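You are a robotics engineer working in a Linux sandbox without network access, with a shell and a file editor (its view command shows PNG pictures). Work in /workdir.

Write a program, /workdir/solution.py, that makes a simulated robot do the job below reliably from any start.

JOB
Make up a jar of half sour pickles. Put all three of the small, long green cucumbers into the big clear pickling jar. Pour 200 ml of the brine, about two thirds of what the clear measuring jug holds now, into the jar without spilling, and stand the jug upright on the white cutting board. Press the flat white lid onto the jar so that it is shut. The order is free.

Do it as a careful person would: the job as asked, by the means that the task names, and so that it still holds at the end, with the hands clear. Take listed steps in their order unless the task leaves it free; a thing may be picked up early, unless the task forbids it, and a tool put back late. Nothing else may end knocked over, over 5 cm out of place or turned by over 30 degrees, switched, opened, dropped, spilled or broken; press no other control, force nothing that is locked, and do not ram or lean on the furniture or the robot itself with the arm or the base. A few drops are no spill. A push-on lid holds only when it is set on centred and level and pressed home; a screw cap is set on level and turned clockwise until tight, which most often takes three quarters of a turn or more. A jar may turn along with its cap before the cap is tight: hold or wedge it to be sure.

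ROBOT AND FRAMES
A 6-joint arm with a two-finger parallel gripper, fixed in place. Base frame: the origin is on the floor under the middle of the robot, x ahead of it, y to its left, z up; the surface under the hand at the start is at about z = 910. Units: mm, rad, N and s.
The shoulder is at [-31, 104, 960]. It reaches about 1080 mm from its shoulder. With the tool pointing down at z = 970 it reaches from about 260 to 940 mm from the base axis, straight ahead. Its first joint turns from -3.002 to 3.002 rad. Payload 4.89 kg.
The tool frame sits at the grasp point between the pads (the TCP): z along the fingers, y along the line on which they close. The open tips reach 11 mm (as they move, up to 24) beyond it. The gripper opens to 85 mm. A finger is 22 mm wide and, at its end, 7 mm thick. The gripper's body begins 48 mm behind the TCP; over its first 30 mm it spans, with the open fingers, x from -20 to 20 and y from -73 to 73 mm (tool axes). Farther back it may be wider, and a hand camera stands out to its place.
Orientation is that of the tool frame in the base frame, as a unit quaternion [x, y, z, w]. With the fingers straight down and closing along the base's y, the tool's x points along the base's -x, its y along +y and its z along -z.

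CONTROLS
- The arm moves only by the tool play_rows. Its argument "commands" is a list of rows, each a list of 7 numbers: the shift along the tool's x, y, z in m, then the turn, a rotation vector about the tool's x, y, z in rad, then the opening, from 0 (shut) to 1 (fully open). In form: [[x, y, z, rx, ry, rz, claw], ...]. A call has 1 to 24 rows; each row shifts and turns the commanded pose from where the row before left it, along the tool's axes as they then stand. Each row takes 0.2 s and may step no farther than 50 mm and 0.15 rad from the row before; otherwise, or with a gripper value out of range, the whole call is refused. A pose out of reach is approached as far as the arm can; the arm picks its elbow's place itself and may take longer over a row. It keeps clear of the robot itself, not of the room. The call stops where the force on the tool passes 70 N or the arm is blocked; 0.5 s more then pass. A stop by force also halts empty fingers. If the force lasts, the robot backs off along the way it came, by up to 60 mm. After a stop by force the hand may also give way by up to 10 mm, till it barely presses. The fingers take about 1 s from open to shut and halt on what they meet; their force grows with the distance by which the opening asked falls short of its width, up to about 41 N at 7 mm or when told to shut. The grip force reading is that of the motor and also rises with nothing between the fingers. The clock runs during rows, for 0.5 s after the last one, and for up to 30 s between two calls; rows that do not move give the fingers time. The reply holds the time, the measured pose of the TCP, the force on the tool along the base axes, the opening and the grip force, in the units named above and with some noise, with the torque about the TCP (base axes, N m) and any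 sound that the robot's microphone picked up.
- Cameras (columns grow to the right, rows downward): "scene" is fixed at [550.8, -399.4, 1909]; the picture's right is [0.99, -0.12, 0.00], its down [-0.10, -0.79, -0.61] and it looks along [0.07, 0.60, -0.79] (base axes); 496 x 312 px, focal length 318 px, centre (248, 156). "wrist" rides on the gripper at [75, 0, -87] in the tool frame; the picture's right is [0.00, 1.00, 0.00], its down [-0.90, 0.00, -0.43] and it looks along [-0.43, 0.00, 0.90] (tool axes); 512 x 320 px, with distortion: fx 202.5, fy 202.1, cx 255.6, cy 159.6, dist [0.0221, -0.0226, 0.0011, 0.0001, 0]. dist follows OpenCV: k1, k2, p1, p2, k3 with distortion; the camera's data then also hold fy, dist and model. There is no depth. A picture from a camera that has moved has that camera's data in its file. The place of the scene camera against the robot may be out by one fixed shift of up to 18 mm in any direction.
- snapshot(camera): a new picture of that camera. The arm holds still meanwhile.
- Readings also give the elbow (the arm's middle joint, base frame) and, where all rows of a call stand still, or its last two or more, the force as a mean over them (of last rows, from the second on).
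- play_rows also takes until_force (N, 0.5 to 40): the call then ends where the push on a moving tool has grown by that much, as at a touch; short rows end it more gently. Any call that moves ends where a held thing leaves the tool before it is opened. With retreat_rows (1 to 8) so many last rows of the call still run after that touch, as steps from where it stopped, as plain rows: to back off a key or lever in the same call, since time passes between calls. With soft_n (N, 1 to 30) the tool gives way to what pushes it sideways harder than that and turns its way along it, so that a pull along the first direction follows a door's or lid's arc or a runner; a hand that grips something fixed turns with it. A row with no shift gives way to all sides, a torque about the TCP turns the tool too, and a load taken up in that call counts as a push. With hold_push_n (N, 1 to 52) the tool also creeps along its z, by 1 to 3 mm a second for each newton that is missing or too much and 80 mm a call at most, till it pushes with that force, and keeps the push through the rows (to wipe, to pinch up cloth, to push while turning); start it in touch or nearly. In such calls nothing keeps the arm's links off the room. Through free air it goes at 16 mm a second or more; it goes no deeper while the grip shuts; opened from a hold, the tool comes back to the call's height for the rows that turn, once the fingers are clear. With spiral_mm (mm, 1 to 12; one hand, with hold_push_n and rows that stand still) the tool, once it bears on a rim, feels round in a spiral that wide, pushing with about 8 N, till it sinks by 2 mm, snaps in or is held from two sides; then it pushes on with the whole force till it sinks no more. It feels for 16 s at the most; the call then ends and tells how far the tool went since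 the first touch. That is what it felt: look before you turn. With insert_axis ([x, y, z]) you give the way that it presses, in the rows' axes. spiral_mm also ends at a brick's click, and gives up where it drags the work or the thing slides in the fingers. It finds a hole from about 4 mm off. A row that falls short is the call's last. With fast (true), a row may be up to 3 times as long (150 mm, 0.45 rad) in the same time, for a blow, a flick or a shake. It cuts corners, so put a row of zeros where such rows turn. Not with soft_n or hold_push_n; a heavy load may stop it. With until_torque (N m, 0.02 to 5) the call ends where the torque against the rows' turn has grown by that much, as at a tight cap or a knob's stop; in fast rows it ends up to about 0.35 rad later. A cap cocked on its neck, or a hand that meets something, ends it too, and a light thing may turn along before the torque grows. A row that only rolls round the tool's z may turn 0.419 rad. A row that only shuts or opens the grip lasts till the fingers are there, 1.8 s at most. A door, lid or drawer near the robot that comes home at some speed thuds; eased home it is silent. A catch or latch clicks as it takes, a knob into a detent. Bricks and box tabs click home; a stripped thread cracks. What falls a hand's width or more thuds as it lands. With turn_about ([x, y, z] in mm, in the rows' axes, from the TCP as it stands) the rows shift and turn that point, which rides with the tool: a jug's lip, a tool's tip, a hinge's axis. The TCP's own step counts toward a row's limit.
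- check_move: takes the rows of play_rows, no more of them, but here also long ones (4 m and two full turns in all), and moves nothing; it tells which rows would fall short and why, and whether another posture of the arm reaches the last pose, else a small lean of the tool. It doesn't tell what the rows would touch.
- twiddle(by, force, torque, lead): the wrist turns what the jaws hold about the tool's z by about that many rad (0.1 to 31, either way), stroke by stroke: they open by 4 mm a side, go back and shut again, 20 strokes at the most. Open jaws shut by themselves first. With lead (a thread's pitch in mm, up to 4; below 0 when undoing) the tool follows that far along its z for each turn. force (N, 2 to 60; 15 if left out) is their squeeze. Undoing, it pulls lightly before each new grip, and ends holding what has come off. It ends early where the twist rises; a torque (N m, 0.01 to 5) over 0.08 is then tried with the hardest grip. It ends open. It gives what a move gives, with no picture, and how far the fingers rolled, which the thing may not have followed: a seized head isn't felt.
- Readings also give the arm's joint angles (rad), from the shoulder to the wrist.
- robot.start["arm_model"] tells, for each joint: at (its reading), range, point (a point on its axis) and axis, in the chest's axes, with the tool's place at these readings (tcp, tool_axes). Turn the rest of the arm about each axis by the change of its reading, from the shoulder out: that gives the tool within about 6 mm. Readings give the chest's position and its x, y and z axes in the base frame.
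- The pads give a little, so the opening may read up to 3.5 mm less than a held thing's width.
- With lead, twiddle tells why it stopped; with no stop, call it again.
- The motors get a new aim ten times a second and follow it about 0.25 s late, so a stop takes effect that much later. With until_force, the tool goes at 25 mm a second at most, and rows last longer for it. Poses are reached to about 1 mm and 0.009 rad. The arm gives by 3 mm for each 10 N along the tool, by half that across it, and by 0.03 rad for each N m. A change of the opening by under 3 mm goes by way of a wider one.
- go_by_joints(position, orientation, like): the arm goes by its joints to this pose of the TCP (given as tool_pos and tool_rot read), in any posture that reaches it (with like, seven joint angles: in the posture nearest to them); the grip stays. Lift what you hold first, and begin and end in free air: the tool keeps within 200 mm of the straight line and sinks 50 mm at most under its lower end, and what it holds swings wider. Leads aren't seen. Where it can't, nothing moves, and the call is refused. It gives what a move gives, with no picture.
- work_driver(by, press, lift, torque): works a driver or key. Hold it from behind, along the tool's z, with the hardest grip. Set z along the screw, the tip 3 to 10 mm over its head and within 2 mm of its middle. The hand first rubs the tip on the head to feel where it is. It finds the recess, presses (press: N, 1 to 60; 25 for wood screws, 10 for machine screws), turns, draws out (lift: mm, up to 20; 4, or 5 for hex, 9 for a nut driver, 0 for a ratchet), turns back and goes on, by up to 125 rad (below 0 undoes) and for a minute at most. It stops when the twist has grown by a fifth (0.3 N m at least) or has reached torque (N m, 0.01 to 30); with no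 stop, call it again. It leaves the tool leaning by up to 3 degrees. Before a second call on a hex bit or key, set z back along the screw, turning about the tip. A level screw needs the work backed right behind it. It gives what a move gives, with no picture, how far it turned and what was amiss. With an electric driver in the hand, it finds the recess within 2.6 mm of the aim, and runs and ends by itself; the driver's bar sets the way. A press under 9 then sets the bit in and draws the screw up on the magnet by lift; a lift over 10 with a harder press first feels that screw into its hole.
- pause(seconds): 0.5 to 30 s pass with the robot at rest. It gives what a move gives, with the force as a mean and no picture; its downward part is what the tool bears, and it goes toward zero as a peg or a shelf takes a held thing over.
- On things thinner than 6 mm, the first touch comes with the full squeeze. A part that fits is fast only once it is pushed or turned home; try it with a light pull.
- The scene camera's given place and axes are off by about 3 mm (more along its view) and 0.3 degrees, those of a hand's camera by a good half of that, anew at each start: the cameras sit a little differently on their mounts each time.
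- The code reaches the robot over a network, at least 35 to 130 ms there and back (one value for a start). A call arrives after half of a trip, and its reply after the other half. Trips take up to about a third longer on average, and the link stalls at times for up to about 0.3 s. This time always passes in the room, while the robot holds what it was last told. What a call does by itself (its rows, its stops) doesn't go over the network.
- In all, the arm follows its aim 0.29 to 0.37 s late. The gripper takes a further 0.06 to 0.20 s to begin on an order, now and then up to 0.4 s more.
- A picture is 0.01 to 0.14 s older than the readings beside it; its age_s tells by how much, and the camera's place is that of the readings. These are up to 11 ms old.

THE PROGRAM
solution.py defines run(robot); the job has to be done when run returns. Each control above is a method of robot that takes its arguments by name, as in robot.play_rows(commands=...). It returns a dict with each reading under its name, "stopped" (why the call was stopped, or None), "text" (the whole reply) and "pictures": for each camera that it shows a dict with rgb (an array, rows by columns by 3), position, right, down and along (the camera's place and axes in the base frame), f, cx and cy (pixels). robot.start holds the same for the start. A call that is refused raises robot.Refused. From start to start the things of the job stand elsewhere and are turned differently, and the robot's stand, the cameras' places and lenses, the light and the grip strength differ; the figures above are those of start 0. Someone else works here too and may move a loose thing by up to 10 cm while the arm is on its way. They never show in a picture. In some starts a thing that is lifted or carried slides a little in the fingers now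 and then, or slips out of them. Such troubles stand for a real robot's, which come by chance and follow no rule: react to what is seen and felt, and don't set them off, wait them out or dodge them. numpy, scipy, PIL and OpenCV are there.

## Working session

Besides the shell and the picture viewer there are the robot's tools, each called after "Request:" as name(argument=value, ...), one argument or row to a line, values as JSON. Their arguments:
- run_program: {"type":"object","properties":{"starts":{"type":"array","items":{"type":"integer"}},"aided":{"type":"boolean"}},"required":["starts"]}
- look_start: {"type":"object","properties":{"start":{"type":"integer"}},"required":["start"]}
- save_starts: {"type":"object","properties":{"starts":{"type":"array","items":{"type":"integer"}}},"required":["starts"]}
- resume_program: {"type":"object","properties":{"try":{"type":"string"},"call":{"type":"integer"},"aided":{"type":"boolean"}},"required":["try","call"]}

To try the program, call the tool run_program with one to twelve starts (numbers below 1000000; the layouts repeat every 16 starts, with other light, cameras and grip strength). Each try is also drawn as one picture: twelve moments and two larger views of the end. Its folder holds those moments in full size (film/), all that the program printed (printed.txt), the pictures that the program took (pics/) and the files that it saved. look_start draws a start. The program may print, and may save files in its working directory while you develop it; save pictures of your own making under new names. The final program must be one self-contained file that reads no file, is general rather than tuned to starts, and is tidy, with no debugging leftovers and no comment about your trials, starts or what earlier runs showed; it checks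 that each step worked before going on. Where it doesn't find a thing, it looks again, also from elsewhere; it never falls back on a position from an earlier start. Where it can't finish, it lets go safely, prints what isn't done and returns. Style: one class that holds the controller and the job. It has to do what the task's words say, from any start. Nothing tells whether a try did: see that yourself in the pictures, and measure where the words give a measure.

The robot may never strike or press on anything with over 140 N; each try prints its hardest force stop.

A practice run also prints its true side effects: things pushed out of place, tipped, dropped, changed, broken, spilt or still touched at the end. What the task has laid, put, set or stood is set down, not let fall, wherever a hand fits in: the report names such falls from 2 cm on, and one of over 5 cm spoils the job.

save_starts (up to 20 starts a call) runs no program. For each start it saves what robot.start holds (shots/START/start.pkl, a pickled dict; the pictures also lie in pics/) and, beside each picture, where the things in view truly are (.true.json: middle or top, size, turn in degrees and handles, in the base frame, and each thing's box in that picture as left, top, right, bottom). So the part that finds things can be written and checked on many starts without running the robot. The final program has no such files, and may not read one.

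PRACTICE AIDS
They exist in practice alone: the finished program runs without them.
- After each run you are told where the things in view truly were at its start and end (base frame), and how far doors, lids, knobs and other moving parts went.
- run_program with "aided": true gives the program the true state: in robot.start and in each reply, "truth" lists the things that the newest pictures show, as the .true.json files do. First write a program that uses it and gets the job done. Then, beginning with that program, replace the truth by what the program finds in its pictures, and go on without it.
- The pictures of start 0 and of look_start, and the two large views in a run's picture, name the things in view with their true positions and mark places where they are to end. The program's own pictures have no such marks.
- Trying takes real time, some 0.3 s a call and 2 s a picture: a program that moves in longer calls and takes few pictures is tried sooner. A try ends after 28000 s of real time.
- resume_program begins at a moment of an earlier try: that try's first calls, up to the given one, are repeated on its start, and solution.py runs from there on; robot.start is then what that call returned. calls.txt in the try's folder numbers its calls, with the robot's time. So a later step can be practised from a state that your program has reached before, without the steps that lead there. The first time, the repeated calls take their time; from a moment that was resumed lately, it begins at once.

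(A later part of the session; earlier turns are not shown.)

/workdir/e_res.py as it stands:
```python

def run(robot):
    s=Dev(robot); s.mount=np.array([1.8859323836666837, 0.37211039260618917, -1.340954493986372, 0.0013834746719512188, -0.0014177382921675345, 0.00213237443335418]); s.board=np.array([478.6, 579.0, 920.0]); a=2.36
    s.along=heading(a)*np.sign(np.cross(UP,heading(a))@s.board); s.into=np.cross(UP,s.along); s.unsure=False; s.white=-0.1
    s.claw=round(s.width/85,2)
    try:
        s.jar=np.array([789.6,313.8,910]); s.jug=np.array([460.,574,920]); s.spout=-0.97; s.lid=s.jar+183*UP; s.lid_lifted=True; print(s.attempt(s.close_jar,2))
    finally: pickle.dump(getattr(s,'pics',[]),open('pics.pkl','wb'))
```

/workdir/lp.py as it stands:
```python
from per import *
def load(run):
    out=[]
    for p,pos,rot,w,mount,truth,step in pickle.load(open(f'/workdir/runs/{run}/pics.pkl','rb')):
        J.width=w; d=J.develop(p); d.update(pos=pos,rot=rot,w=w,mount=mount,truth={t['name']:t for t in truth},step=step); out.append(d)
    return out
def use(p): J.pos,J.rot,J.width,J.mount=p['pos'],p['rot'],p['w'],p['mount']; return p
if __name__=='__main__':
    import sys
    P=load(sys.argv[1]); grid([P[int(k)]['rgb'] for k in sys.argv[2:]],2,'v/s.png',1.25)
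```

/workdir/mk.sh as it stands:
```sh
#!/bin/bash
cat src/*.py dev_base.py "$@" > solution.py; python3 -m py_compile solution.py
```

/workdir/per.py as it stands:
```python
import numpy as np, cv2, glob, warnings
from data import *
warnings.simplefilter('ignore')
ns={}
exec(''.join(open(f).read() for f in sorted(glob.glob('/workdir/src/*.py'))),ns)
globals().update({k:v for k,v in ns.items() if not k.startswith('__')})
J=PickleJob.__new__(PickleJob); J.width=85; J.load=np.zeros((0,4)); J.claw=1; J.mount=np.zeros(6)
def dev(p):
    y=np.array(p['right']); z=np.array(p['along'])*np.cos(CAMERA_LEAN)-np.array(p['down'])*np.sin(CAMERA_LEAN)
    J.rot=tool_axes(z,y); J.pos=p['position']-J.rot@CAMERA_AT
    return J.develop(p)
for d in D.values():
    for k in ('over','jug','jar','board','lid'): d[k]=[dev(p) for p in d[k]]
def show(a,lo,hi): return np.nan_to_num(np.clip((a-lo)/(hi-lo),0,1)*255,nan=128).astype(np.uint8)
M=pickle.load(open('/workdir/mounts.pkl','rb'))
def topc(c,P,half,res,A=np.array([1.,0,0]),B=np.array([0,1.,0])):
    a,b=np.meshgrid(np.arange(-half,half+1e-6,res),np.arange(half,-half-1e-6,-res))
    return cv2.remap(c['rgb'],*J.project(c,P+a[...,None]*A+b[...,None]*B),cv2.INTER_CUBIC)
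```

Request:
run_program(
  starts=[22,53,54,55,56,58,60,62],
  aided=true,
)

```text
start 22: the program ran to its end; ended at 682 s after 311 calls; force stops 0; side effects: none; picture: runs/033_start22/film.png
truly, at the start (base frame, mm): pickling cucumber middle [546.0, 602.0, 935.0], turned -129.0 degrees; pickling jar middle [727.0, 186.0, 1005.0], turned -126.0 degrees; pickling cucumber middle [460.0, 692.0, 934.0], turned 57.0 degrees; pickling cucumber middle [516.0, 475.0, 934.0], turned -159.0 degrees; measuring jug middle [920.0, 334.0, 982.0], turned 39.0 degrees; cutting board top [536.0, 593.0, 920.0], turned -45.0 degrees
truly, at the end (base frame, mm): pickling jar middle [727.0, 185.0, 1005.0], turned -126.0 degrees; measuring jug middle [517.0, 593.0, 992.0], turned 166.0 degrees; cutting board top [536.0, 593.0, 920.0], turned -45.0 degrees; cutting board middle [550.0, 580.0, 915.0], turned -44.0 degrees; paper towel roll middle [368.0, 749.0, 945.0], turned -138.0 degrees; paper towel middle [331.0, 748.0, 910.0]; dried chili pepper middle [623.0, 765.0, 912.0], turned -93.0 degrees; small glass bowl middle [597.0, 831.0, 933.0], turned -45.0 degrees; salt lid middle [701.0, 947.0, 1086.0], turned 136.0 degrees; measuring spoon middle [706.0, 963.0, 1091.0], turned -107.0 degrees; lime middle [808.0, 752.0, 933.0], turned -40.0 degrees
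truly, parts that move: browning dial turns from 0 (shut) to 250 (open) degrees: 0 at the start, 0 to 0 on the way, 0 at the end; toaster lever slides from 0 (shut) to 48 (open) mm: -0 at the start, -0 to -0 on the way, -0 at the end; box flap turns from 0 (shut) to 150 (open) degrees: -0 at the start, -0 to -0 on the way, -0 at the end; cancel button slides from 0 (shut) to 2 (open) mm: -0 at the start, -0 to -0 on the way, -0 at the end; bowl cupboard drawer slides from 0 (shut) to 475 (open) mm: 0 at the start, 0 to 0 on the way, 0 at the end
3 cucumbers and about 214 ml of brine went into the jar, and it is shut.
cpu 35

start 53: the program ran to its end; ended at 1341 s after 661 calls; force stops 0; side effects: jug tipped; spilled 98 ml or g; jug was dropped, not set down; something was spilt; picture: runs/033_start53/film.png
truly, at the start (base frame, mm): pickling cucumber middle [546.0, 672.0, 935.0], turned -129.0 degrees; pickling jar middle [786.0, 453.0, 1005.0], turned -50.0 degrees; pickling cucumber middle [510.0, 524.0, 934.0], turned 95.0 degrees; pickling cucumber middle [634.0, 628.0, 934.0], turned 40.0 degrees; measuring jug middle [753.0, 227.0, 982.0], turned 168.0 degrees; cutting board top [536.0, 664.0, 920.0], turned -45.0 degrees
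truly, at the end (base frame, mm): pickling jar middle [786.0, 453.0, 1005.0], turned -50.0 degrees; pickling cucumber middle [754.0, 481.0, 932.0], turned 45.0 degrees; measuring jug middle [591.0, 661.0, 968.0], turned 111.0 degrees; jar lid middle [693.0, 29.0, 916.0], turned -45.0 degrees
truly, parts that move: browning dial turns from 0 (shut) to 250 (open) degrees: 0 at the start, 0 to 0 on the way, 0 at the end; toaster lever slides from 0 (shut) to 48 (open) mm: -0 at the start, -0 to -0 on the way, -0 at the end; cancel button slides from 0 (shut) to 2 (open) mm: -0 at the start, -0 to -0 on the way, -0 at the end; box flap turns from 0 (shut) to 150 (open) degrees: -0 at the start, -0 to -0 on the way, -0 at the end; blender speed dial turns from 0 (shut) to 120 (open) degrees: 0 at the start, 0 to 0 on the way, 0 at the end; blender drive turns from 0 (shut) to 180 (open) degrees: -0 at the start, -0 to -0 on the way, -0 at the end
Trouble at 621 s: the jug is not to be seen
Trouble at 861 s: the jug is not to be seen
Trouble at 1099 s: the jug is not to be seen
Trouble at 1333 s: the jug is not to be seen
Not done: pouring the brine and standing the jug on the board; pressing the lid onto the jar; seeing that the jug still stands on the board
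cpu 166

start 54: the program ran to its end; ended at 596 s after 293 calls; force stops 0; side effects: none; picture: runs/033_start54/film.png
truly, at the start (base frame, mm): pickling cucumber middle [546.0, 602.0, 935.0], turned -129.0 degrees; pickling jar middle [727.0, 186.0, 1005.0], turned -126.0 degrees; pickling cucumber middle [460.0, 692.0, 934.0], turned 57.0 degrees; pickling cucumber middle [516.0, 475.0, 934.0], turned -159.0 degrees; measuring jug middle [920.0, 334.0, 982.0], turned 39.0 degrees; cutting board top [536.0, 593.0, 920.0], turned -45.0 degrees
truly, at the end (base frame, mm): pickling jar middle [727.0, 186.0, 1005.0], turned -126.0 degrees; measuring jug middle [515.0, 582.0, 992.0], turned 160.0 degrees; cutting board top [536.0, 593.0, 920.0], turned -45.0 degrees; cutting board middle [550.0, 580.0, 915.0], turned -44.0 degrees; paper towel roll middle [368.0, 749.0, 945.0], turned -138.0 degrees; paper towel middle [331.0, 748.0, 910.0]; dried chili pepper middle [623.0, 765.0, 912.0], turned -93.0 degrees; small glass bowl middle [597.0, 831.0, 933.0], turned -45.0 degrees
truly, parts that move: browning dial turns from 0 (shut) to 250 (open) degrees: 0 at the start, 0 to 0 on the way, 0 at the end; toaster lever slides from 0 (shut) to 48 (open) mm: -0 at the start, -0 to -0 on the way, -0 at the end; cancel button slides from 0 (shut) to 2 (open) mm: -0 at the start, -0 to -0 on the way, -0 at the end; box flap turns from 0 (shut) to 150 (open) degrees: -0 at the start, -0 to -0 on the way, -0 at the end
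3 cucumbers and about 196 ml of brine went into the jar, and it is shut.
cpu 35

start 55: the program ran to its end; ended at 623 s after 286 calls; force stops 0; side effects: none; picture: runs/033_start55/film.png
truly, at the start (base frame, mm): pickling cucumber middle [439.0, 637.0, 935.0], turned -129.0 degrees; pickling jar middle [753.0, 356.0, 1005.0], turned -52.0 degrees; pickling cucumber middle [399.0, 717.0, 934.0], turned 79.0 degrees; pickling cucumber middle [393.0, 535.0, 934.0], turned 88.0 degrees; measuring jug middle [901.0, 78.0, 982.0], turned 106.0 degrees; cutting board top [430.0, 629.0, 920.0], turned -45.0 degrees
truly, at the end (base frame, mm): pickling jar middle [753.0, 356.0, 1005.0], turned -52.0 degrees; measuring jug middle [428.0, 631.0, 992.0], turned 126.0 degrees; cutting board top [430.0, 629.0, 920.0], turned -45.0 degrees; cutting board middle [444.0, 615.0, 915.0], turned -44.0 degrees; paper towel roll middle [262.0, 785.0, 945.0], turned -138.0 degrees; dried chili pepper middle [517.0, 800.0, 912.0], turned -93.0 degrees; paper towel middle [225.0, 783.0, 910.0]; small glass bowl middle [491.0, 866.0, 933.0], turned -45.0 degrees; salt lid middle [595.0, 982.0, 1086.0], turned 136.0 degrees; measuring spoon middle [600.0, 998.0, 1091.0], turned -107.0 degrees; lime middle [702.0, 788.0, 933.0], turned -40.0 degrees; salt canister middle [595.0, 982.0, 1001.0], turned 136.0 degrees; lime middle [740.0, 714.0, 933.0], turned 35.0 degrees
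truly, parts that move: toaster lever slides from 0 (shut) to 48 (open) mm: -0 at the start, -0 to -0 on the way, -0 at the end; cancel button slides from 0 (shut) to 2 (open) mm: -0 at the start, -0 to -0 on the way, -0 at the end; browning dial turns from 0 (shut) to 250 (open) degrees: 0 at the start, 0 to 0 on the way, 0 at the end; blender speed dial turns from 0 (shut) to 120 (open) degrees: 0 at the start, 0 to 0 on the way, 0 at the end; box flap turns from 0 (shut) to 150 (open) degrees: -0 at the start, -0 to -0 on the way, -0 at the end; bowl cupboard drawer slides from 0 (shut) to 475 (open) mm: 0 at the start, 0 to 0 on the way, 0 at the end
3 cucumbers and about 203 ml of brine went into the jar, and it is shut.
cpu 24

start 56: the program ran to its end; ended at 575 s after 274 calls; force stops 0; side effects: none; picture: runs/033_start56/film.png
truly, at the start (base frame, mm): pickling cucumber middle [546.0, 602.0, 935.0], turned -129.0 degrees; pickling jar middle [817.0, 394.0, 1005.0], turned -145.0 degrees; pickling cucumber middle [467.0, 644.0, 934.0], turned -31.0 degrees; pickling cucumber middle [677.0, 514.0, 934.0], turned -121.0 degrees; measuring jug middle [897.0, 150.0, 982.0], turned -120.0 degrees; cutting board top [536.0, 593.0, 920.0], turned -45.0 degrees
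truly, at the end (base frame, mm): pickling jar middle [817.0, 394.0, 1005.0], turned -145.0 degrees; measuring jug middle [533.0, 561.0, 992.0], turned -56.0 degrees; cutting board top [536.0, 593.0, 920.0], turned -45.0 degrees; cutting board middle [550.0, 580.0, 915.0], turned -44.0 degrees; paper towel roll middle [368.0, 749.0, 945.0], turned -138.0 degrees; paper towel middle [331.0, 748.0, 910.0]; dried chili pepper middle [623.0, 765.0, 912.0], turned -93.0 degrees; small glass bowl middle [597.0, 831.0, 933.0], turned -45.0 degrees; jar lid middle [817.0, 394.0, 1097.0], turned -86.0 degrees
truly, parts that move: browning dial turns from 0 (shut) to 250 (open) degrees: 0 at the start, 0 to 0 on the way, 0 at the end; box flap turns from 0 (shut) to 150 (open) degrees: -0 at the start, -0 to -0 on the way, -0 at the end; toaster lever slides from 0 (shut) to 48 (open) mm: -0 at the start, -0 to -0 on the way, -0 at the end; cancel button slides from 0 (shut) to 2 (open) mm: -0 at the start, -0 to -0 on the way, -0 at the end; blender speed dial turns from 0 (shut) to 120 (open) degrees: 0 at the start, 0 to 0 on the way, 0 at the end; bowl cupboard drawer slides from 0 (shut) to 475 (open) mm: 0 at the start, 0 to 0 on the way, 0 at the end
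3 cucumbers and about 197 ml of brine went into the jar, and it is shut.
cpu 22

start 58: the program ran to its end; ended at 615 s after 306 calls; force stops 0; side effects: none; picture: runs/033_start58/film.png
truly, at the start (base frame, mm): pickling cucumber middle [546.0, 672.0, 935.0], turned -129.0 degrees; pickling jar middle [714.0, 300.0, 1005.0], turned 38.0 degrees; pickling cucumber middle [536.0, 548.0, 934.0], turned 49.0 degrees; pickling cucumber middle [666.0, 623.0, 934.0], turned 117.0 degrees; measuring jug middle [890.0, 390.0, 982.0], turned -179.0 degrees; cutting board top [536.0, 664.0, 920.0], turned -45.0 degrees
truly, at the end (base frame, mm): pickling jar middle [714.0, 300.0, 1005.0], turned 38.0 degrees; measuring jug middle [515.0, 652.0, 992.0], turned 160.0 degrees; cutting board top [536.0, 664.0, 920.0], turned -45.0 degrees; cutting board middle [550.0, 651.0, 915.0], turned -44.0 degrees; paper towel roll middle [368.0, 820.0, 945.0], turned -138.0 degrees; paper towel middle [331.0, 819.0, 910.0]; dried chili pepper middle [623.0, 836.0, 912.0], turned -93.0 degrees; small glass bowl middle [597.0, 902.0, 933.0], turned -45.0 degrees
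truly, parts that move: toaster lever slides from 0 (shut) to 48 (open) mm: -0 at the start, -0 to -0 on the way, -0 at the end; cancel button slides from 0 (shut) to 2 (open) mm: -0 at the start, -0 to -0 on the way, -0 at the end; browning dial turns from 0 (shut) to 250 (open) degrees: 0 at the start, 0 to 0 on the way, 0 at the end; box flap turns from 0 (shut) to 150 (open) degrees: -0 at the start, -0 to -0 on the way, -0 at the end; blender speed dial turns from 0 (shut) to 120 (open) degrees: 0 at the start, 0 to 0 on the way, 0 at the end; bowl cupboard drawer slides from 0 (shut) to 475 (open) mm: 0 at the start, 0 to 0 on the way, 0 at the end
3 cucumbers and about 203 ml of brine went into the jar, and it is shut.
cpu 28

start 60: the program ran to its end; ended at 580 s after 277 calls; force stops 0; side effects: none; picture: runs/033_start60/film.png
truly, at the start (base frame, mm): pickling cucumber middle [439.0, 637.0, 935.0], turned -129.0 degrees; pickling jar middle [644.0, 323.0, 1005.0], turned -163.0 degrees; pickling cucumber middle [374.0, 732.0, 934.0], turned 97.0 degrees; pickling cucumber middle [415.0, 503.0, 934.0], turned 105.0 degrees; measuring jug middle [868.0, 151.0, 982.0], turned 118.0 degrees; cutting board top [430.0, 629.0, 920.0], turned -45.0 degrees
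truly, at the end (base frame, mm): pickling jar middle [644.0, 323.0, 1005.0], turned -163.0 degrees; measuring jug middle [423.0, 624.0, 992.0], turned 103.0 degrees; cutting board top [430.0, 629.0, 920.0], turned -45.0 degrees; cutting board middle [444.0, 615.0, 915.0], turned -44.0 degrees; paper towel roll middle [262.0, 785.0, 945.0], turned -138.0 degrees; dried chili pepper middle [517.0, 800.0, 912.0], turned -93.0 degrees; paper towel middle [225.0, 783.0, 910.0]; small glass bowl middle [491.0, 866.0, 933.0], turned -45.0 degrees; salt lid middle [595.0, 982.0, 1086.0], turned 136.0 degrees; jar lid middle [644.0, 323.0, 1097.0], turned -85.0 degrees; lime middle [702.0, 788.0, 933.0], turned -40.0 degrees
truly, parts that move: browning dial turns from 0 (shut) to 250 (open) degrees: 0 at the start, 0 to 0 on the way, 0 at the end; toaster lever slides from 0 (shut) to 48 (open) mm: -0 at the start, -0 to -0 on the way, -0 at the end; cancel button slides from 0 (shut) to 2 (open) mm: -0 at the start, -0 to -0 on the way, -0 at the end; blender speed dial turns from 0 (shut) to 120 (open) degrees: 0 at the start, 0 to 0 on the way, 0 at the end; bowl cupboard drawer slides from 0 (shut) to 475 (open) mm: 0 at the start, 0 to 0 on the way, 0 at the end; wall cupboard light button slides from 0 (shut) to 2 (open) mm: -0 at the start, -0 to -0 on the way, -0 at the end; box flap turns from 0 (shut) to 150 (open) degrees: -0 at the start, -0 to -0 on the way, -0 at the end
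3 cucumbers and about 202 ml of brine went into the jar, and it is shut.
cpu 22

start 62: the program ran to its end; ended at 706 s after 333 calls; force stops 0; side effects: none; picture: runs/033_start62/film.png
truly, at the start (base frame, mm): pickling cucumber middle [546.0, 602.0, 935.0], turned -129.0 degrees; pickling jar middle [830.0, 375.0, 1005.0], turned 91.0 degrees; pickling cucumber middle [492.0, 704.0, 934.0], turned -146.0 degrees; pickling cucumber middle [453.0, 514.0, 934.0], turned -170.0 degrees; measuring jug middle [974.0, -34.0, 982.0], turned -48.0 degrees; cutting board top [536.0, 593.0, 920.0], turned -45.0 degrees
truly, at the end (base frame, mm): pickling jar middle [830.0, 375.0, 1005.0], turned 91.0 degrees; measuring jug middle [533.0, 561.0, 992.0], turned -61.0 degrees; cutting board top [536.0, 593.0, 920.0], turned -45.0 degrees; cutting board middle [550.0, 580.0, 915.0], turned -44.0 degrees; paper towel roll middle [368.0, 749.0, 945.0], turned -138.0 degrees; paper towel middle [331.0, 748.0, 910.0]; dried chili pepper middle [623.0, 765.0, 912.0], turned -93.0 degrees; small glass bowl middle [597.0, 831.0, 933.0], turned -45.0 degrees; salt lid middle [701.0, 947.0, 1086.0], turned 136.0 degrees; jar lid middle [830.0, 375.0, 1097.0], turned -87.0 degrees
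truly, parts that move: toaster lever slides from 0 (shut) to 48 (open) mm: -0 at the start, -0 to -0 on the way, -0 at the end; box flap turns from 0 (shut) to 150 (open) degrees: -0 at the start, -0 to -0 on the way, -0 at the end; cancel button slides from 0 (shut) to 2 (open) mm: -0 at the start, -0 to -0 on the way, -0 at the end; browning dial turns from 0 (shut) to 250 (open) degrees: 0 at the start, 0 to 0 on the way, 0 at the end; blender speed dial turns from 0 (shut) to 120 (open) degrees: 0 at the start, 0 to 0 on the way, 0 at the end; bowl cupboard drawer slides from 0 (shut) to 475 (open) mm: 0 at the start, 0 to 0 on the way, 0 at the end
3 cucumbers and about 202 ml of brine went into the jar, and it is shut.
cpu 28
```

```bash
cd /workdir && python3 ev.py 033; grep -n "lift_jug" runs/033_start53/log.txt; sed -n '45,125p' runs/033_start53/log.txt | cut -c1-220
```

```text
033_start22 snap thuds 0 restage 1 ['p22:jug105', 'p31:lid80'] []
033_start53 NOSNAP thuds 1 restage 0 ['p23:jug451'] ['621', '861', '1099', '1333']
033_start54 snap thuds 0 restage 1 ['p22:jug105', 'p31:lid80'] []
033_start55 snap thuds 0 restage 0 ['p29:lid79'] []
033_start56 snap thuds 0 restage 0 ['p29:lid81'] []
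033_start58 snap thuds 0 restage 1 ['p22:jug169', 'p31:lid81'] []
033_start60 snap thuds 0 restage 0 ['p29:lid78'] []
033_start62 snap thuds 0 restage 1 ['p22:jug9', 'p34:lid81'] []
55:    244.2 lift_jug  
    203.1 weigh -0.04 ((1,), [0.02, 0.01, -0.04], 36.3, 0.2, 0)
 205.2 drop_cucumber  
 pic 19 jar[786,453,1005]y-50t0jug[753,227,982]y168t0
 210.4 spot_jar [[0.84, [784.4, 451.0, 910.0]], [0.03, [768.8, 419.1, 910.0]], [-0.07, [895.2, 527.0, 910.0]]] 
 pic 20 jar[786,453,1005]y-50t0jug[753,227,982]y168t0lid[693,29,916]y-45t0
 214.8 spot_jug [[0.78, [766.0, 224.3, 910.0], -0.21], [0.05, [828.0, 321.6, 910.0], -0.93], [0.01, [726.1, 331.8, 910.0], 3.1]] 
    214.8 pouring_side -0.63 
    214.8 standing_place [[527.9, 642.7, 920.0], -0.7] 
       pic 21 jar[786,453,1005]y-50t0jug[753,227,982]y168t0lid[693,29,916]y-45t0
       223.3 spot_jug [[0.32, [766.2, 224.4, 910.0], -0.2], [0.02, [651.4, 209.1, 910.0], -2.18], [-0.02, [884.8, 180.9, 910.0], -2.73]] 
    244.2 lift_jug  
 244.2 fetch_jug [[-96.0, -9.0, 104.3], '..'] 
    274.8 weigh 4.5 ((30,), [0.03, 0.39, -0.03], 10.1, 38.1, 0)
       281.4 carry  
       pic 22 jar[786,453,1005]y-50t0jug[760,351,1249]y174t18
       282.6 spot_jar [[0.44, [783.1, 454.6, 910.0]], [0.15, [815.8, 582.9, 910.0]], [0.1, [736.6, 558.0, 910.0]]] 
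    282.6 glance_at_jar  
    282.6 pouring_side -0.63 
    290.5 carry  
    302.3 weigh 4.43 ((1.5,), [-0.04, 0.04, 0.01], 9.5, 38.0, 0)
    305.9 weigh 4.38 ((3,), [-0.01, 0.01, 0.01], 9.5, 37.5, 0)
    310.9 weigh 4.08 ((1.5,), [-0.02, 0.01, -0.02], 9.5, 37.5, 12)
    314.5 weigh 4.01 ((3,), [-0.07, 0.07, 0.0], 9.5, 38.1, 12)
    320.1 weigh 3.15 ((1.5,), [-0.03, 0.0, 0.04], 9.5, 38.0, 50)
    323.7 weigh 2.96 ((3,), [-0.04, 0.01, -0.03], 9.5, 38.4, 50)
    327.7 weigh 3.05 ((1.5,), [-0.02, -0.02, 0.02], 10.0, 38.0, 157)
    348.2 weigh 2.78 ((20,), [-0.06, -0.01, -0.01], 10.0, 38.3, 157)
    351.9 weigh 2.72 ((1.5,), [-0.05, -0.01, -0.03], 10.0, 38.0, 175)
    372.4 weigh 2.54 ((20,), [-0.04, -0.06, -0.01], 10.0, 38.3, 175)
 380.4 pour  
    380.4 standing_place [[527.9, 642.7, 920.0], -0.7] 
       390.2 carry  
       * 394.3 [449.0, 697.0, 1034.4] [0.1, -0.4, -0.4] [0.09, 0.01, 0.02] 9.7 37.8 ['stopped in row 17: the force on the tool changed by as much as was ask']
    399.9 set_jug_down  
 399.9 stand_jug  
 * 406.5 [530.1, 651.1, 1276.3] [0.0, 0.8, -0.4] [0.0, -0.02, -0.01] 84.8 0.0 ['heard: thud']
 pic 23 jar[786,453,1005]y-50t0jug[591,661,968]y111t86
 410.9 spot_jug [[0.02, [574.0, 665.0, 920.0], -2.0], [0.0, [587.6, 548.0, 920.0], -1.9], [-0.01, [464.5, 673.7, 920.0], -1.63]] 
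 pic 24 jar[786,453,1005]y-50t0jug[591,661,968]y111t86
 414.6 spot_jug [[0.07, [589.2, 653.5, 920.0], -2.05], [0.03, [613.3, 541.3, 920.0], 0.21], [0.02, [495.9, 654.8, 920.0], 1.61]] 
 pic 25 jar[786,453,1005]y-50t0jug[591,661,968]y111t86
 418.9 spot_jug [[0.09, [561.7, 667.1, 920.0], 2.74], [0.01, [559.4, 637.1, 920.0], -1.49], [-0.02, [573.1, 560.3, 920.0], -1.76]] 
 pic 26 jar[786,453,1005]y-50t0jug[591,661,968]y111t86lid[693,29,916]y-45t0
 pic 27 jar[786,453,1005]y-50t0jug[591,661,968]y111t86
 pic 28 jar[786,453,1005]y-50t0jug[591,661,968]y111t86lid[693,29,916]y-45t0
 pic 29 jar[786,453,1005]y-50t0jug[591,661,968]y111t86lid[693,29,916]y-45t0
 pic 30 jar[786,453,1005]y-50t0jug[591,661,968]y111t86lid[693,29,916]y-45t0
 451.4 spot_jug [[0.0, [815.8, 467.3, 910.0], -2.07], [0.0, [1180.8, 341.8, 910.0], -3.14], [0.0, [1112.8, 409.8, 910.0], -3.14]] 
 pic 31 jar[786,453,1005]y-50t0jug[591,661,968]y111t86
 459.1 spot_jug [[0.0, [786.1, 453.5, 910.0], -0.21], [-0.0, [799.1, 478.8, 910.0], 0.87], [-0.04, [907.7, 525.4, 910.0], 1.89]] 
 pic 32 jar[786,453,1005]y-50t0jug[591,661,968]y111t86
 462.5 spot_jug [[0.0, [782.5, 459.9, 910.0], 1.07], [-0.0, [810.4, 471.1, 910.0], -0.86], [-0.0, [801.4, 431.5, 910.0], 0.41]] 
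 pic 33 jar[786,453,1005]y-50t0jug[591,661,968]y111t86
 466.8 spot_jug [[-0.0, [791.8, 456.9, 910.0], -0.53], [0.0, [812.7, 438.7, 910.0], 1.97], [-0.02, [925.5, 473.4, 910.0], 1.61]] 
 pic 34 jar[786,453,1005]y-50t0jug[1358,254,1148]y-105t0
 471.8 spot_jug [[0.05, [1263.1, 240.8, 910.0], 2.52], [0.0, [1227.7, 485.6, 910.0], -3.05], [-0.03, [1112.7, 436.1, 910.0], 0.1]] 
 pic 35 jar[786,453,1005]y-50t0jug[591,661,968]y111t86
 475.6 spot_jug [[0.0, [1278.8, 405.1, 910.0], -3.04], [-0.02, [1315.0, 400.2, 910.0], -3.01], [-0.07, [1279.0, 364.0, 910.0], -2.5]] 
 pic 36 jar[786,453,1005]y-50t0jug[1358,254,1148]y-105t0
 479.7 spot_jug [[0.04, [1263.8, 241.2, 910.0], 2.51], [-0.0, [1226.3, 486.7, 910.0], -3.06], [-0.03, [1113.4, 436.5, 910.0], 1.5]] 
 pic 37 jar[786,453,1005]y-50t0jug[591,661,968]y111t86
 484.2 spot_jug [[0.01, [1222.8, 489.9, 910.0], -3.06], [-0.03, [1199.4, 319.6, 910.0], 1.49], [-0.06, [1094.1, 455.8, 910.0], 1.52]] 
 pic 38 jar[786,453,1005]y-50t0jug[591,661,968]y111t86
 488.1 spot_jug [[-0.01, [1166.4, 546.7, 910.0], -1.7], [-0.02, [1231.8, 480.6, 910.0], -3.03], [-0.04, [1128.3, 556.2, 910.0], -3.03]] 
 pic 39 jar[786,453,1005]y-50t0jug[591,661,968]y111t86
 493.2 spot_jug [[0.05, [1108.7, 411.4, 910.0], -2.99], [0.02, [1224.4, 491.4, 910.0], -3.05], [0.01, [1200.5, 318.2, 910.0], -3.11]] 
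 pic 40 jar[786,453,1005]y-50t0jug[591,661,968]y111t86lid[693,29,916]y-45t0
 pic 41 jar[786,453,1005]y-50t0jug[591,661,968]y111t86
 pic 42 jar[786,453,1005]y-50t0jug[591,661,968]y111t86lid[693,29,916]y-45t0
 pic 43 jar[786,453,1005]y-50t0jug[591,661,968]y111t86lid[693,29,916]y-45t0
 pic 44 jar[786,453,1005]y-50t0jug[591,661,968]y111t86lid[693,29,916]y-45t0
 532.8 spot_jug [[0.01, [1012.4, 410.8, 910.0], 0.0], [0.0, [819.2, 454.6, 910.0], 2.5], [0.0, [1166.8, 355.8, 910.0], -3.14]] 
 pic 45 jar[786,453,1005]y-50t0jug[591,661,968]y111t86
 541.6 spot_jug [[0.01, [972.4, 428.2, 910.0], 1.48], [-0.01, [1104.7, 416.8, 910.0], -0.01], [-0.03, [1024.4, 476.6, 910.0], -1.49]] 
 pic 46 jar[786,453,1005]y-50t0jug[591,661,968]y111t86
 547.6 spot_jug [[0.06, [932.5, 330.5, 910.0], 1.89], [0.01, [1046.2, 436.4, 910.0], 1.48], [-0.03, [1144.8, 437.7, 910.0], -0.01]] 
 pic 47 jar[786,453,1005]y-50t0jug[591,661,968]y111t86
 551.4 spot_jug [[-0.0, [1003.4, 428.1, 910.0], 1.78], [-0.03, [1149.5, 371.2, 910.0], -0.89], [-0.06, [1154.8, 401.2, 910.0], 0.08]] 
 pic 48 jar[786,453,1005]y-50t0jug[591,661,968]y111t86
 556.9 spot_jug [[0.09, [910.0, 467.0, 910.0], 0.01], [0.0, [785.8, 455.5, 910.0], 0.75], [-0.0, [818.2, 459.3, 910.0], 0.19]] 
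 pic 49 jar[786,453,1005]y-50t0jug[591,661,968]y111t86
```

View /workdir/runs/033_start53/film.png

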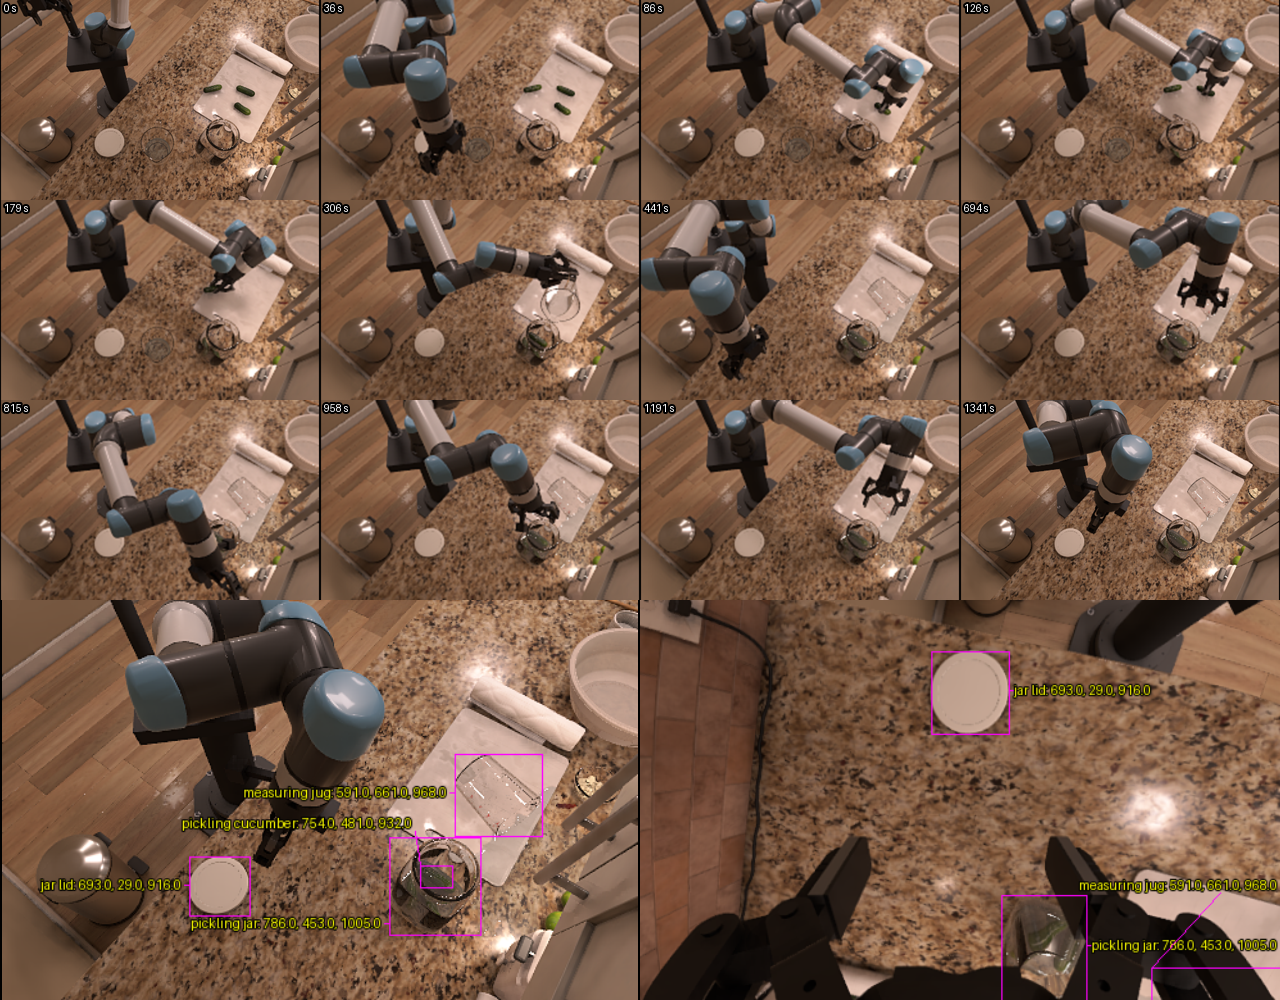

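```bash
cd /workdir && grep -n "" runs/033_start53/calls.txt | awk -F: '$1>175 && $1<235' | cut -c1-230; ls runs/033_start53/film; cat mkres.py
```

```text
176:176 376.5 s play_rows
177:177 380.4 s play_rows
178:178 384.7 s play_rows
179:179 388.4 s play_rows
180:180 389.3 s play_rows
181:181 390.2 s play_rows
182:182 394.3 s play_rows
183:183 395.6 s play_rows
184:184 396.8 s pause
185:185 399.9 s play_rows
186:186 401.6 s play_rows
187:187 402.8 s pause
188:188 406.5 s play_rows
189:189 409.8 s play_rows
190:190 410.9 s pause
191:191 411.0 s snapshot
192:192 413.5 s play_rows
193:193 414.6 s pause
194:194 414.7 s snapshot
195:195 417.7 s play_rows
196:196 418.9 s pause
197:197 418.9 s snapshot
198:198 422.6 s play_rows
199:199 423.8 s pause
200:200 423.9 s snapshot
201:201 428.4 s play_rows
202:202 429.6 s pause
203:203 429.7 s snapshot
204:204 435.3 s play_rows
205:205 436.4 s pause
206:206 436.6 s snapshot
207:207 440.5 s play_rows
208:208 444.4 s play_rows
209:209 445.6 s pause
210:210 445.7 s snapshot
211:211 450.2 s play_rows
212:212 451.4 s pause
213:213 451.5 s snapshot
214:214 457.9 s play_rows
215:215 459.1 s pause
216:216 459.1 s snapshot
217:217 461.3 s play_rows
218:218 462.5 s pause
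219:219 462.6 s snapshot
220:220 465.6 s play_rows
221:221 466.8 s pause
222:222 466.9 s snapshot
223:223 470.6 s play_rows
224:224 471.8 s pause
225:225 471.9 s snapshot
226:226 474.4 s play_rows
227:227 475.6 s pause
228:228 475.7 s snapshot
229:229 478.5 s play_rows
230:230 479.7 s pause
231:231 479.8 s snapshot
232:232 483.0 s play_rows
233:233 484.2 s pause
234:234 484.3 s snapshot
00_0s.png
01_36s.png
02_86s.png
03_126s.png
04_179s.png
05_306s.png
06_441s.png
07_694s.png
08_815s.png
09_958s.png
10_1191s.png
11_1341s.png
"""mkres.py RUN 'python statements' -> e_res.py with the state of that run"""
import sys,pickle,re,numpy as np
run=sys.argv[1]; P=pickle.load(open(f'runs/{run}/pics.pkl','rb')); L=open(f'runs/{run}/log.txt').read()
b=eval(re.findall(r'spot_board (\[.*\])',L)[1])
open('e_res.py','w').write(f'''
def run(robot):
    s=Dev(robot); s.mount=np.array({P[-1][4].tolist()}); s.board=np.array({b[0]}); a={b[1]}
    s.along=heading(a)*np.sign(np.cross(UP,heading(a))@s.board); s.into=np.cross(UP,s.along); s.unsure=False; s.white=-0.1
    s.claw=round(s.width/85,2)
    try:
        {sys.argv[2]}
    finally: pickle.dump(getattr(s,'pics',[]),open('pics.pkl','wb'))
''')
```

```bash
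cd /workdir && python3 mkres.py 033_start53 's.claw=0; s.jar=np.array([784.,452,910]); s.lid=np.array([693.,29,910]); s.jug=np.array([766.,224,910]); s.spout=-.2
        def look():
            s.picture(); print(s.pos,s.width,s.reply["torque"],s.reply["wrist_force"]); s.robot.snapshot(camera="scene")
        look(); p=s.pose
        s.move(shifted(p,-51*UP),stride=2.5,touch=5); look()
        s.set_width(28); look()
        s.shift(-30*s.rot[:,2],stride=8); look()
        s.shift(-60*s.rot[:,2],stride=8); look()
        s.set_width(85); look()' && ./mk.sh e_res.py
```

```text
(no output)
```

Request:
resume_program(
  try="033_start53",
  call=181,
  aided=true,
)

```text
start 53: the program ran to its end; ended at 412 s after 25 calls; force stops 0; side effects: jug is still touched; picture: runs/034_start53/film.png
truly, at the start (base frame, mm): pickling cucumber middle [546.0, 672.0, 935.0], turned -129.0 degrees; pickling jar middle [786.0, 453.0, 1005.0], turned -50.0 degrees; pickling cucumber middle [510.0, 524.0, 934.0], turned 95.0 degrees; pickling cucumber middle [634.0, 628.0, 934.0], turned 40.0 degrees; measuring jug middle [753.0, 227.0, 982.0], turned 168.0 degrees; cutting board top [536.0, 664.0, 920.0], turned -45.0 degrees
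truly, at the end (base frame, mm): pickling jar middle [786.0, 453.0, 1005.0], turned -50.0 degrees; pickling cucumber middle [766.0, 478.0, 932.0], turned 38.0 degrees; measuring jug middle [465.0, 612.0, 1010.0], turned 177.0 degrees; cutting board top [536.0, 664.0, 920.0], turned -45.0 degrees; cutting board middle [550.0, 651.0, 915.0], turned -44.0 degrees; paper towel roll middle [368.0, 820.0, 945.0], turned -138.0 degrees; paper towel middle [331.0, 819.0, 910.0]; dried chili pepper middle [623.0, 836.0, 912.0], turned -93.0 degrees; small glass bowl middle [597.0, 902.0, 933.0], turned -45.0 degrees
truly, parts that move: browning dial turns from 0 (shut) to 250 (open) degrees: 0 at the start, 0 to 0 on the way, 0 at the end; toaster lever slides from 0 (shut) to 48 (open) mm: -0 at the start, -0 to -0 on the way, -0 at the end; bowl cupboard drawer slides from 0 (shut) to 475 (open) mm: 0 at the start, 0 to 0 on the way, 0 at the end
 pic 0 jar[786,453,1005]y-50t0jug[513,649,1033]y141t9lid[701,1017,1086]y136t0
[ 449.4  697.  1069.8] 10.1 [0.11, 0.24, -0.02] [0.4, 0.6, -2.0]
 * 395.4 [449.9, 697.4, 1034.9] [-0.6, -0.4, -2.1] [0.07, 0.08, -0.02] 10.1 37.8 ['stopped in row 17: the force on the tool changed by as much as was ask']
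 pic 1 jar[786,453,1005]y-50t0jug[514,650,999]y141t8
[ 449.7  697.5 1035. ] 10.1 [0.06, 0.02, 0.02] [0.2, -0.1, -0.1]
 pic 2 jar[786,453,1005]y-50t0jug[518,645,993]y137t0lid[701,1017,1086]y136t0
[ 449.7  697.5 1034.9] 28.0 [-0.01, -0.01, -0.01] [0.0, 0.2, -0.1]
 pic 3 jar[786,453,1005]y-50t0jug[504,641,997]y148t5lid[701,1017,1086]y136t0
[ 432.7  675.7 1047.8] 28.0 [0.04, 0.03, 0.04] [-0.4, 0.2, -1.5]
 pic 4 jar[786,453,1005]y-50t0jug[461,622,1008]y164t18
[ 397.9  636.2 1074. ] 28.4 [0.0, 0.04, 0.02] [0.0, -0.9, -0.6]
 pic 5 jar[786,453,1005]y-50t0jug[465,612,1010]y177t22
[ 397.9  636.2 1073.8] 85.3 [0.05, 0.03, 0.0] [0.4, 0.5, -0.4]
```

```bash
cd /workdir && python3 lp.py 034_start53 0 1 2 3 4 5; ls runs/034_start53/pics
```

```text
221_wrist.json
221_wrist.png
222_scene.json
222_scene.png
225_wrist.json
225_wrist.png
226_scene.json
226_scene.png
230_wrist.json
230_wrist.png
231_scene.json
231_scene.png
234_wrist.json
234_wrist.png
235_scene.json
235_scene.png
238_wrist.json
238_wrist.png
239_scene.json
239_scene.png
243_wrist.json
243_wrist.png
244_scene.json
244_scene.png
```

View /workdir/v/s.png

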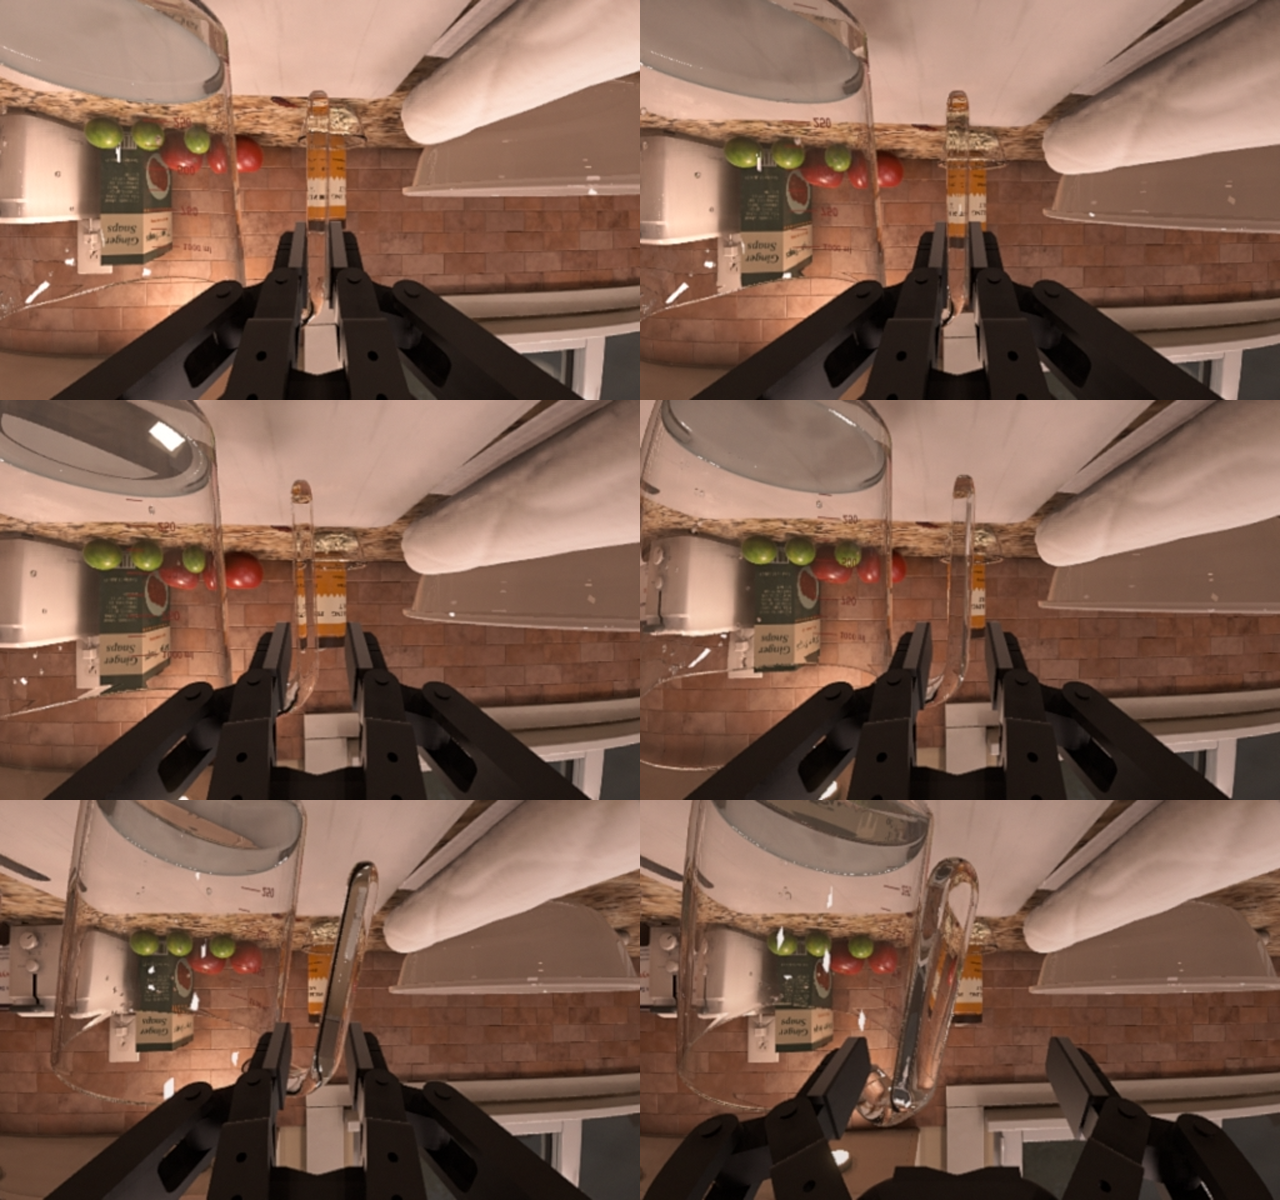

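```bash
cd /workdir && python3 - <<'E'
import glob,re,pickle,numpy as np
from scipy.spatial.transform import Rotation
for d in sorted(glob.glob('runs/0[23][2368]_start*')):
    try: L=open(d+'/log.txt').read()
    except: continue
    if 'weigh' not in L or ' pour ' not in L: continue
    seg=L[L.index('fetch_jug'):]
    w=re.findall(r'weigh [\d.]+ \(\((\d+),\), \[[^\]]*\], ([\d.]+), ([\d.]+), (\d+)',seg)
    z=re.findall(r'\* [\d.]+ \[[\d.-]+, [\d.-]+, (10[1-4][\d.]+)\]',seg[seg.index(' pour '):])
    print(d[5:],[x[1] for x in w],[x[3] for x in w][2:],w[0][2],z[:1],re.findall(r'fetch_jug \[(\[[^\]]*\])',L)[:1])
E
python3 lp.py 033_start53 21 22; cp v/s.png v/a.png;  python3 lp.py 033_start60 21 22; python3 -c "
import cv2,numpy as np
cv2.imwrite('v/s.png',np.vstack([cv2.imread('v/a.png'),cv2.imread('v/s.png')]))"
```

```text
028_start41 ['10.3', '10.3', '10.3', '10.3', '10.3', '10.3'] ['21', '93', '150', '188'] 31.0 ['1034.8'] ['[-96.0, -9.0, 104.3]']
028_start42 ['10.2', '10.2', '10.2', '10.2', '10.2', '10.2', '10.2'] ['22', '75', '155', '178', '193'] 23.6 ['1026.8'] ['[-96.0, -9.0, 104.3]']
028_start43 ['9.7', '9.7', '9.7', '9.7', '9.7', '9.7', '9.7'] ['10', '68', '140', '188', '191'] 37.2 ['1029.6'] ['[-96.0, -9.0, 104.3]']
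028_start44 ['10.0', '10.1', '10.1', '10.1', '10.1', '10.1', '10.1'] ['45', '97', '145', '191', '195'] 22.4 ['1030.6'] ['[-96.0, -9.0, 104.3]']
028_start45 ['10.0', '9.7', '9.7', '9.7', '9.7', '9.7', '9.7'] ['15', '90', '146', '190', '191'] 22.7 ['1028.0'] ['[-96.0, -9.0, 104.3]']
028_start46 ['9.8', '9.5', '9.5', '9.5', '9.5', '9.5'] ['19', '94', '140', '188'] 42.0 ['1037.2'] ['[-96.0, 9.0, 104.3]']
028_start47 ['9.8', '9.9', '9.9', '9.9', '9.9', '9.9'] ['18', '95', '162', '181'] 33.5 ['1030.8'] ['[-96.0, -9.0, 104.3]']
028_start48 ['10.2', '9.7', '9.7', '9.7', '9.7', '9.7'] ['19', '80', '146', '188'] 35.7 ['1026.7'] ['[-96.0, -9.0, 104.3]']
028_start49 ['10.1', '10.1', '10.1', '10.1', '10.1', '10.1', '10.1', '10.1'] ['22', '90', '143', '192', '194', '193'] 29.7 ['1028.8'] ['[-96.0, 9.0, 104.3]']
028_start50 ['9.9', '9.4', '9.4', '9.4', '9.4', '9.4'] ['34', '85', '154', '181'] 35.9 ['1026.9'] ['[-96.0, 9.0, 104.3]']
028_start51 ['10.3', '10.3', '10.3', '10.3', '9.7', '9.7', '9.7'] ['11', '93', '141', '194', '189'] 41.7 ['1026.9'] ['[-96.0, -9.0, 104.3]']
028_start52 ['10.3', '10.3', '10.3', '10.3', '10.3', '10.3', '10.3'] ['5', '86', '148', '189', '195'] 38.6 ['1034.6'] ['[-96.0, 9.0, 104.3]']
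032_start17 ['9.8', '9.8', '9.8', '9.8', '9.8', '9.8', '9.8'] ['14', '107', '156', '180', '192'] 36.9 ['1028.5'] ['[-96.0, 9.0, 104.3]']
032_start27 ['10.1', '9.6', '9.6', '9.6', '9.6', '9.6', '9.6'] ['5', '87', '151', '190', '187'] 41.5 ['1029.9'] ['[-96.0, -9.0, 104.3]']
032_start3 ['10.0', '10.0', '10.0', '10.0', '10.0', '10.0', '10.0'] ['30', '100', '149', '190', '189'] 27.9 ['1032.9'] ['[-96.0, -9.0, 104.3]']
032_start31 ['10.2', '10.2', '10.2', '10.2', '10.2', '10.2'] ['12', '78', '150', '181'] 40.7 ['1028.4'] ['[-96.0, -9.0, 104.3]']
032_start43 ['10.0', '10.0', '10.0', '10.0', '10.0', '10.0'] ['18', '75', '138', '186'] 37.9 ['1029.8'] ['[-96.0, -9.0, 104.3]']
032_start48 ['10.2', '9.8', '9.8', '9.8', '9.8', '9.8', '9.8'] ['14', '72', '151', '185', '193'] 36.0 ['1028.0'] ['[-96.0, -9.0, 104.3]']
032_start9 ['10.0', '10.0', '10.0', '10.0', '10.0', '10.0'] ['13', '87', '131', '190'] 35.6 ['1035.4'] ['[-96.0, -9.0, 104.3]']
033_start22 ['10.5', '9.8', '9.8', '9.8', '9.8', '9.8', '9.8', '9.8'] ['28', '85', '146', '193', '194', '194'] 28.0 ['1029.7'] ['[-96.0, -8.5, 105.2]']
033_start53 ['10.1', '9.5', '9.5', '9.5', '10.0', '10.0'] ['12', '50', '157', '175'] 38.1 ['1034.4'] ['[-96.0, -9.0, 104.3]']
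033_start54 ['10.1', '10.1', '10.1', '10.1', '10.1'] ['47', '83', '151'] 35.2 ['1029.6'] ['[-96.0, -9.0, 104.3]']
033_start55 ['10.0', '10.0', '10.0', '10.0', '10.0', '10.0', '10.0'] ['18', '84', '139', '190', '195'] 30.7 ['1028.6'] ['[-96.0, -9.0, 104.3]']
033_start56 ['10.2', '10.2', '10.2', '10.2', '10.2', '10.2'] ['12', '81', '163', '174'] 33.8 ['1034.4'] ['[-96.0, 9.0, 104.3]']
033_start58 ['9.9', '9.9', '9.9', '9.9', '9.9', '9.9'] ['22', '81', '144', '185'] 41.8 ['1029.2'] ['[-96.0, -9.0, 104.3]']
033_start60 ['9.8', '9.6', '9.6', '9.6', '9.6', '9.6'] ['31', '88', '161', '182'] 28.0 ['1028.1'] ['[-96.0, -9.0, 104.3]']
033_start62 ['10.1', '10.1', '10.1', '10.1', '10.1', '10.1', '10.1', '10.1'] ['6', '85', '148', '186', '194', '191'] 42.7 ['1038.2'] ['[-96.0, 9.0, 104.3]']
```

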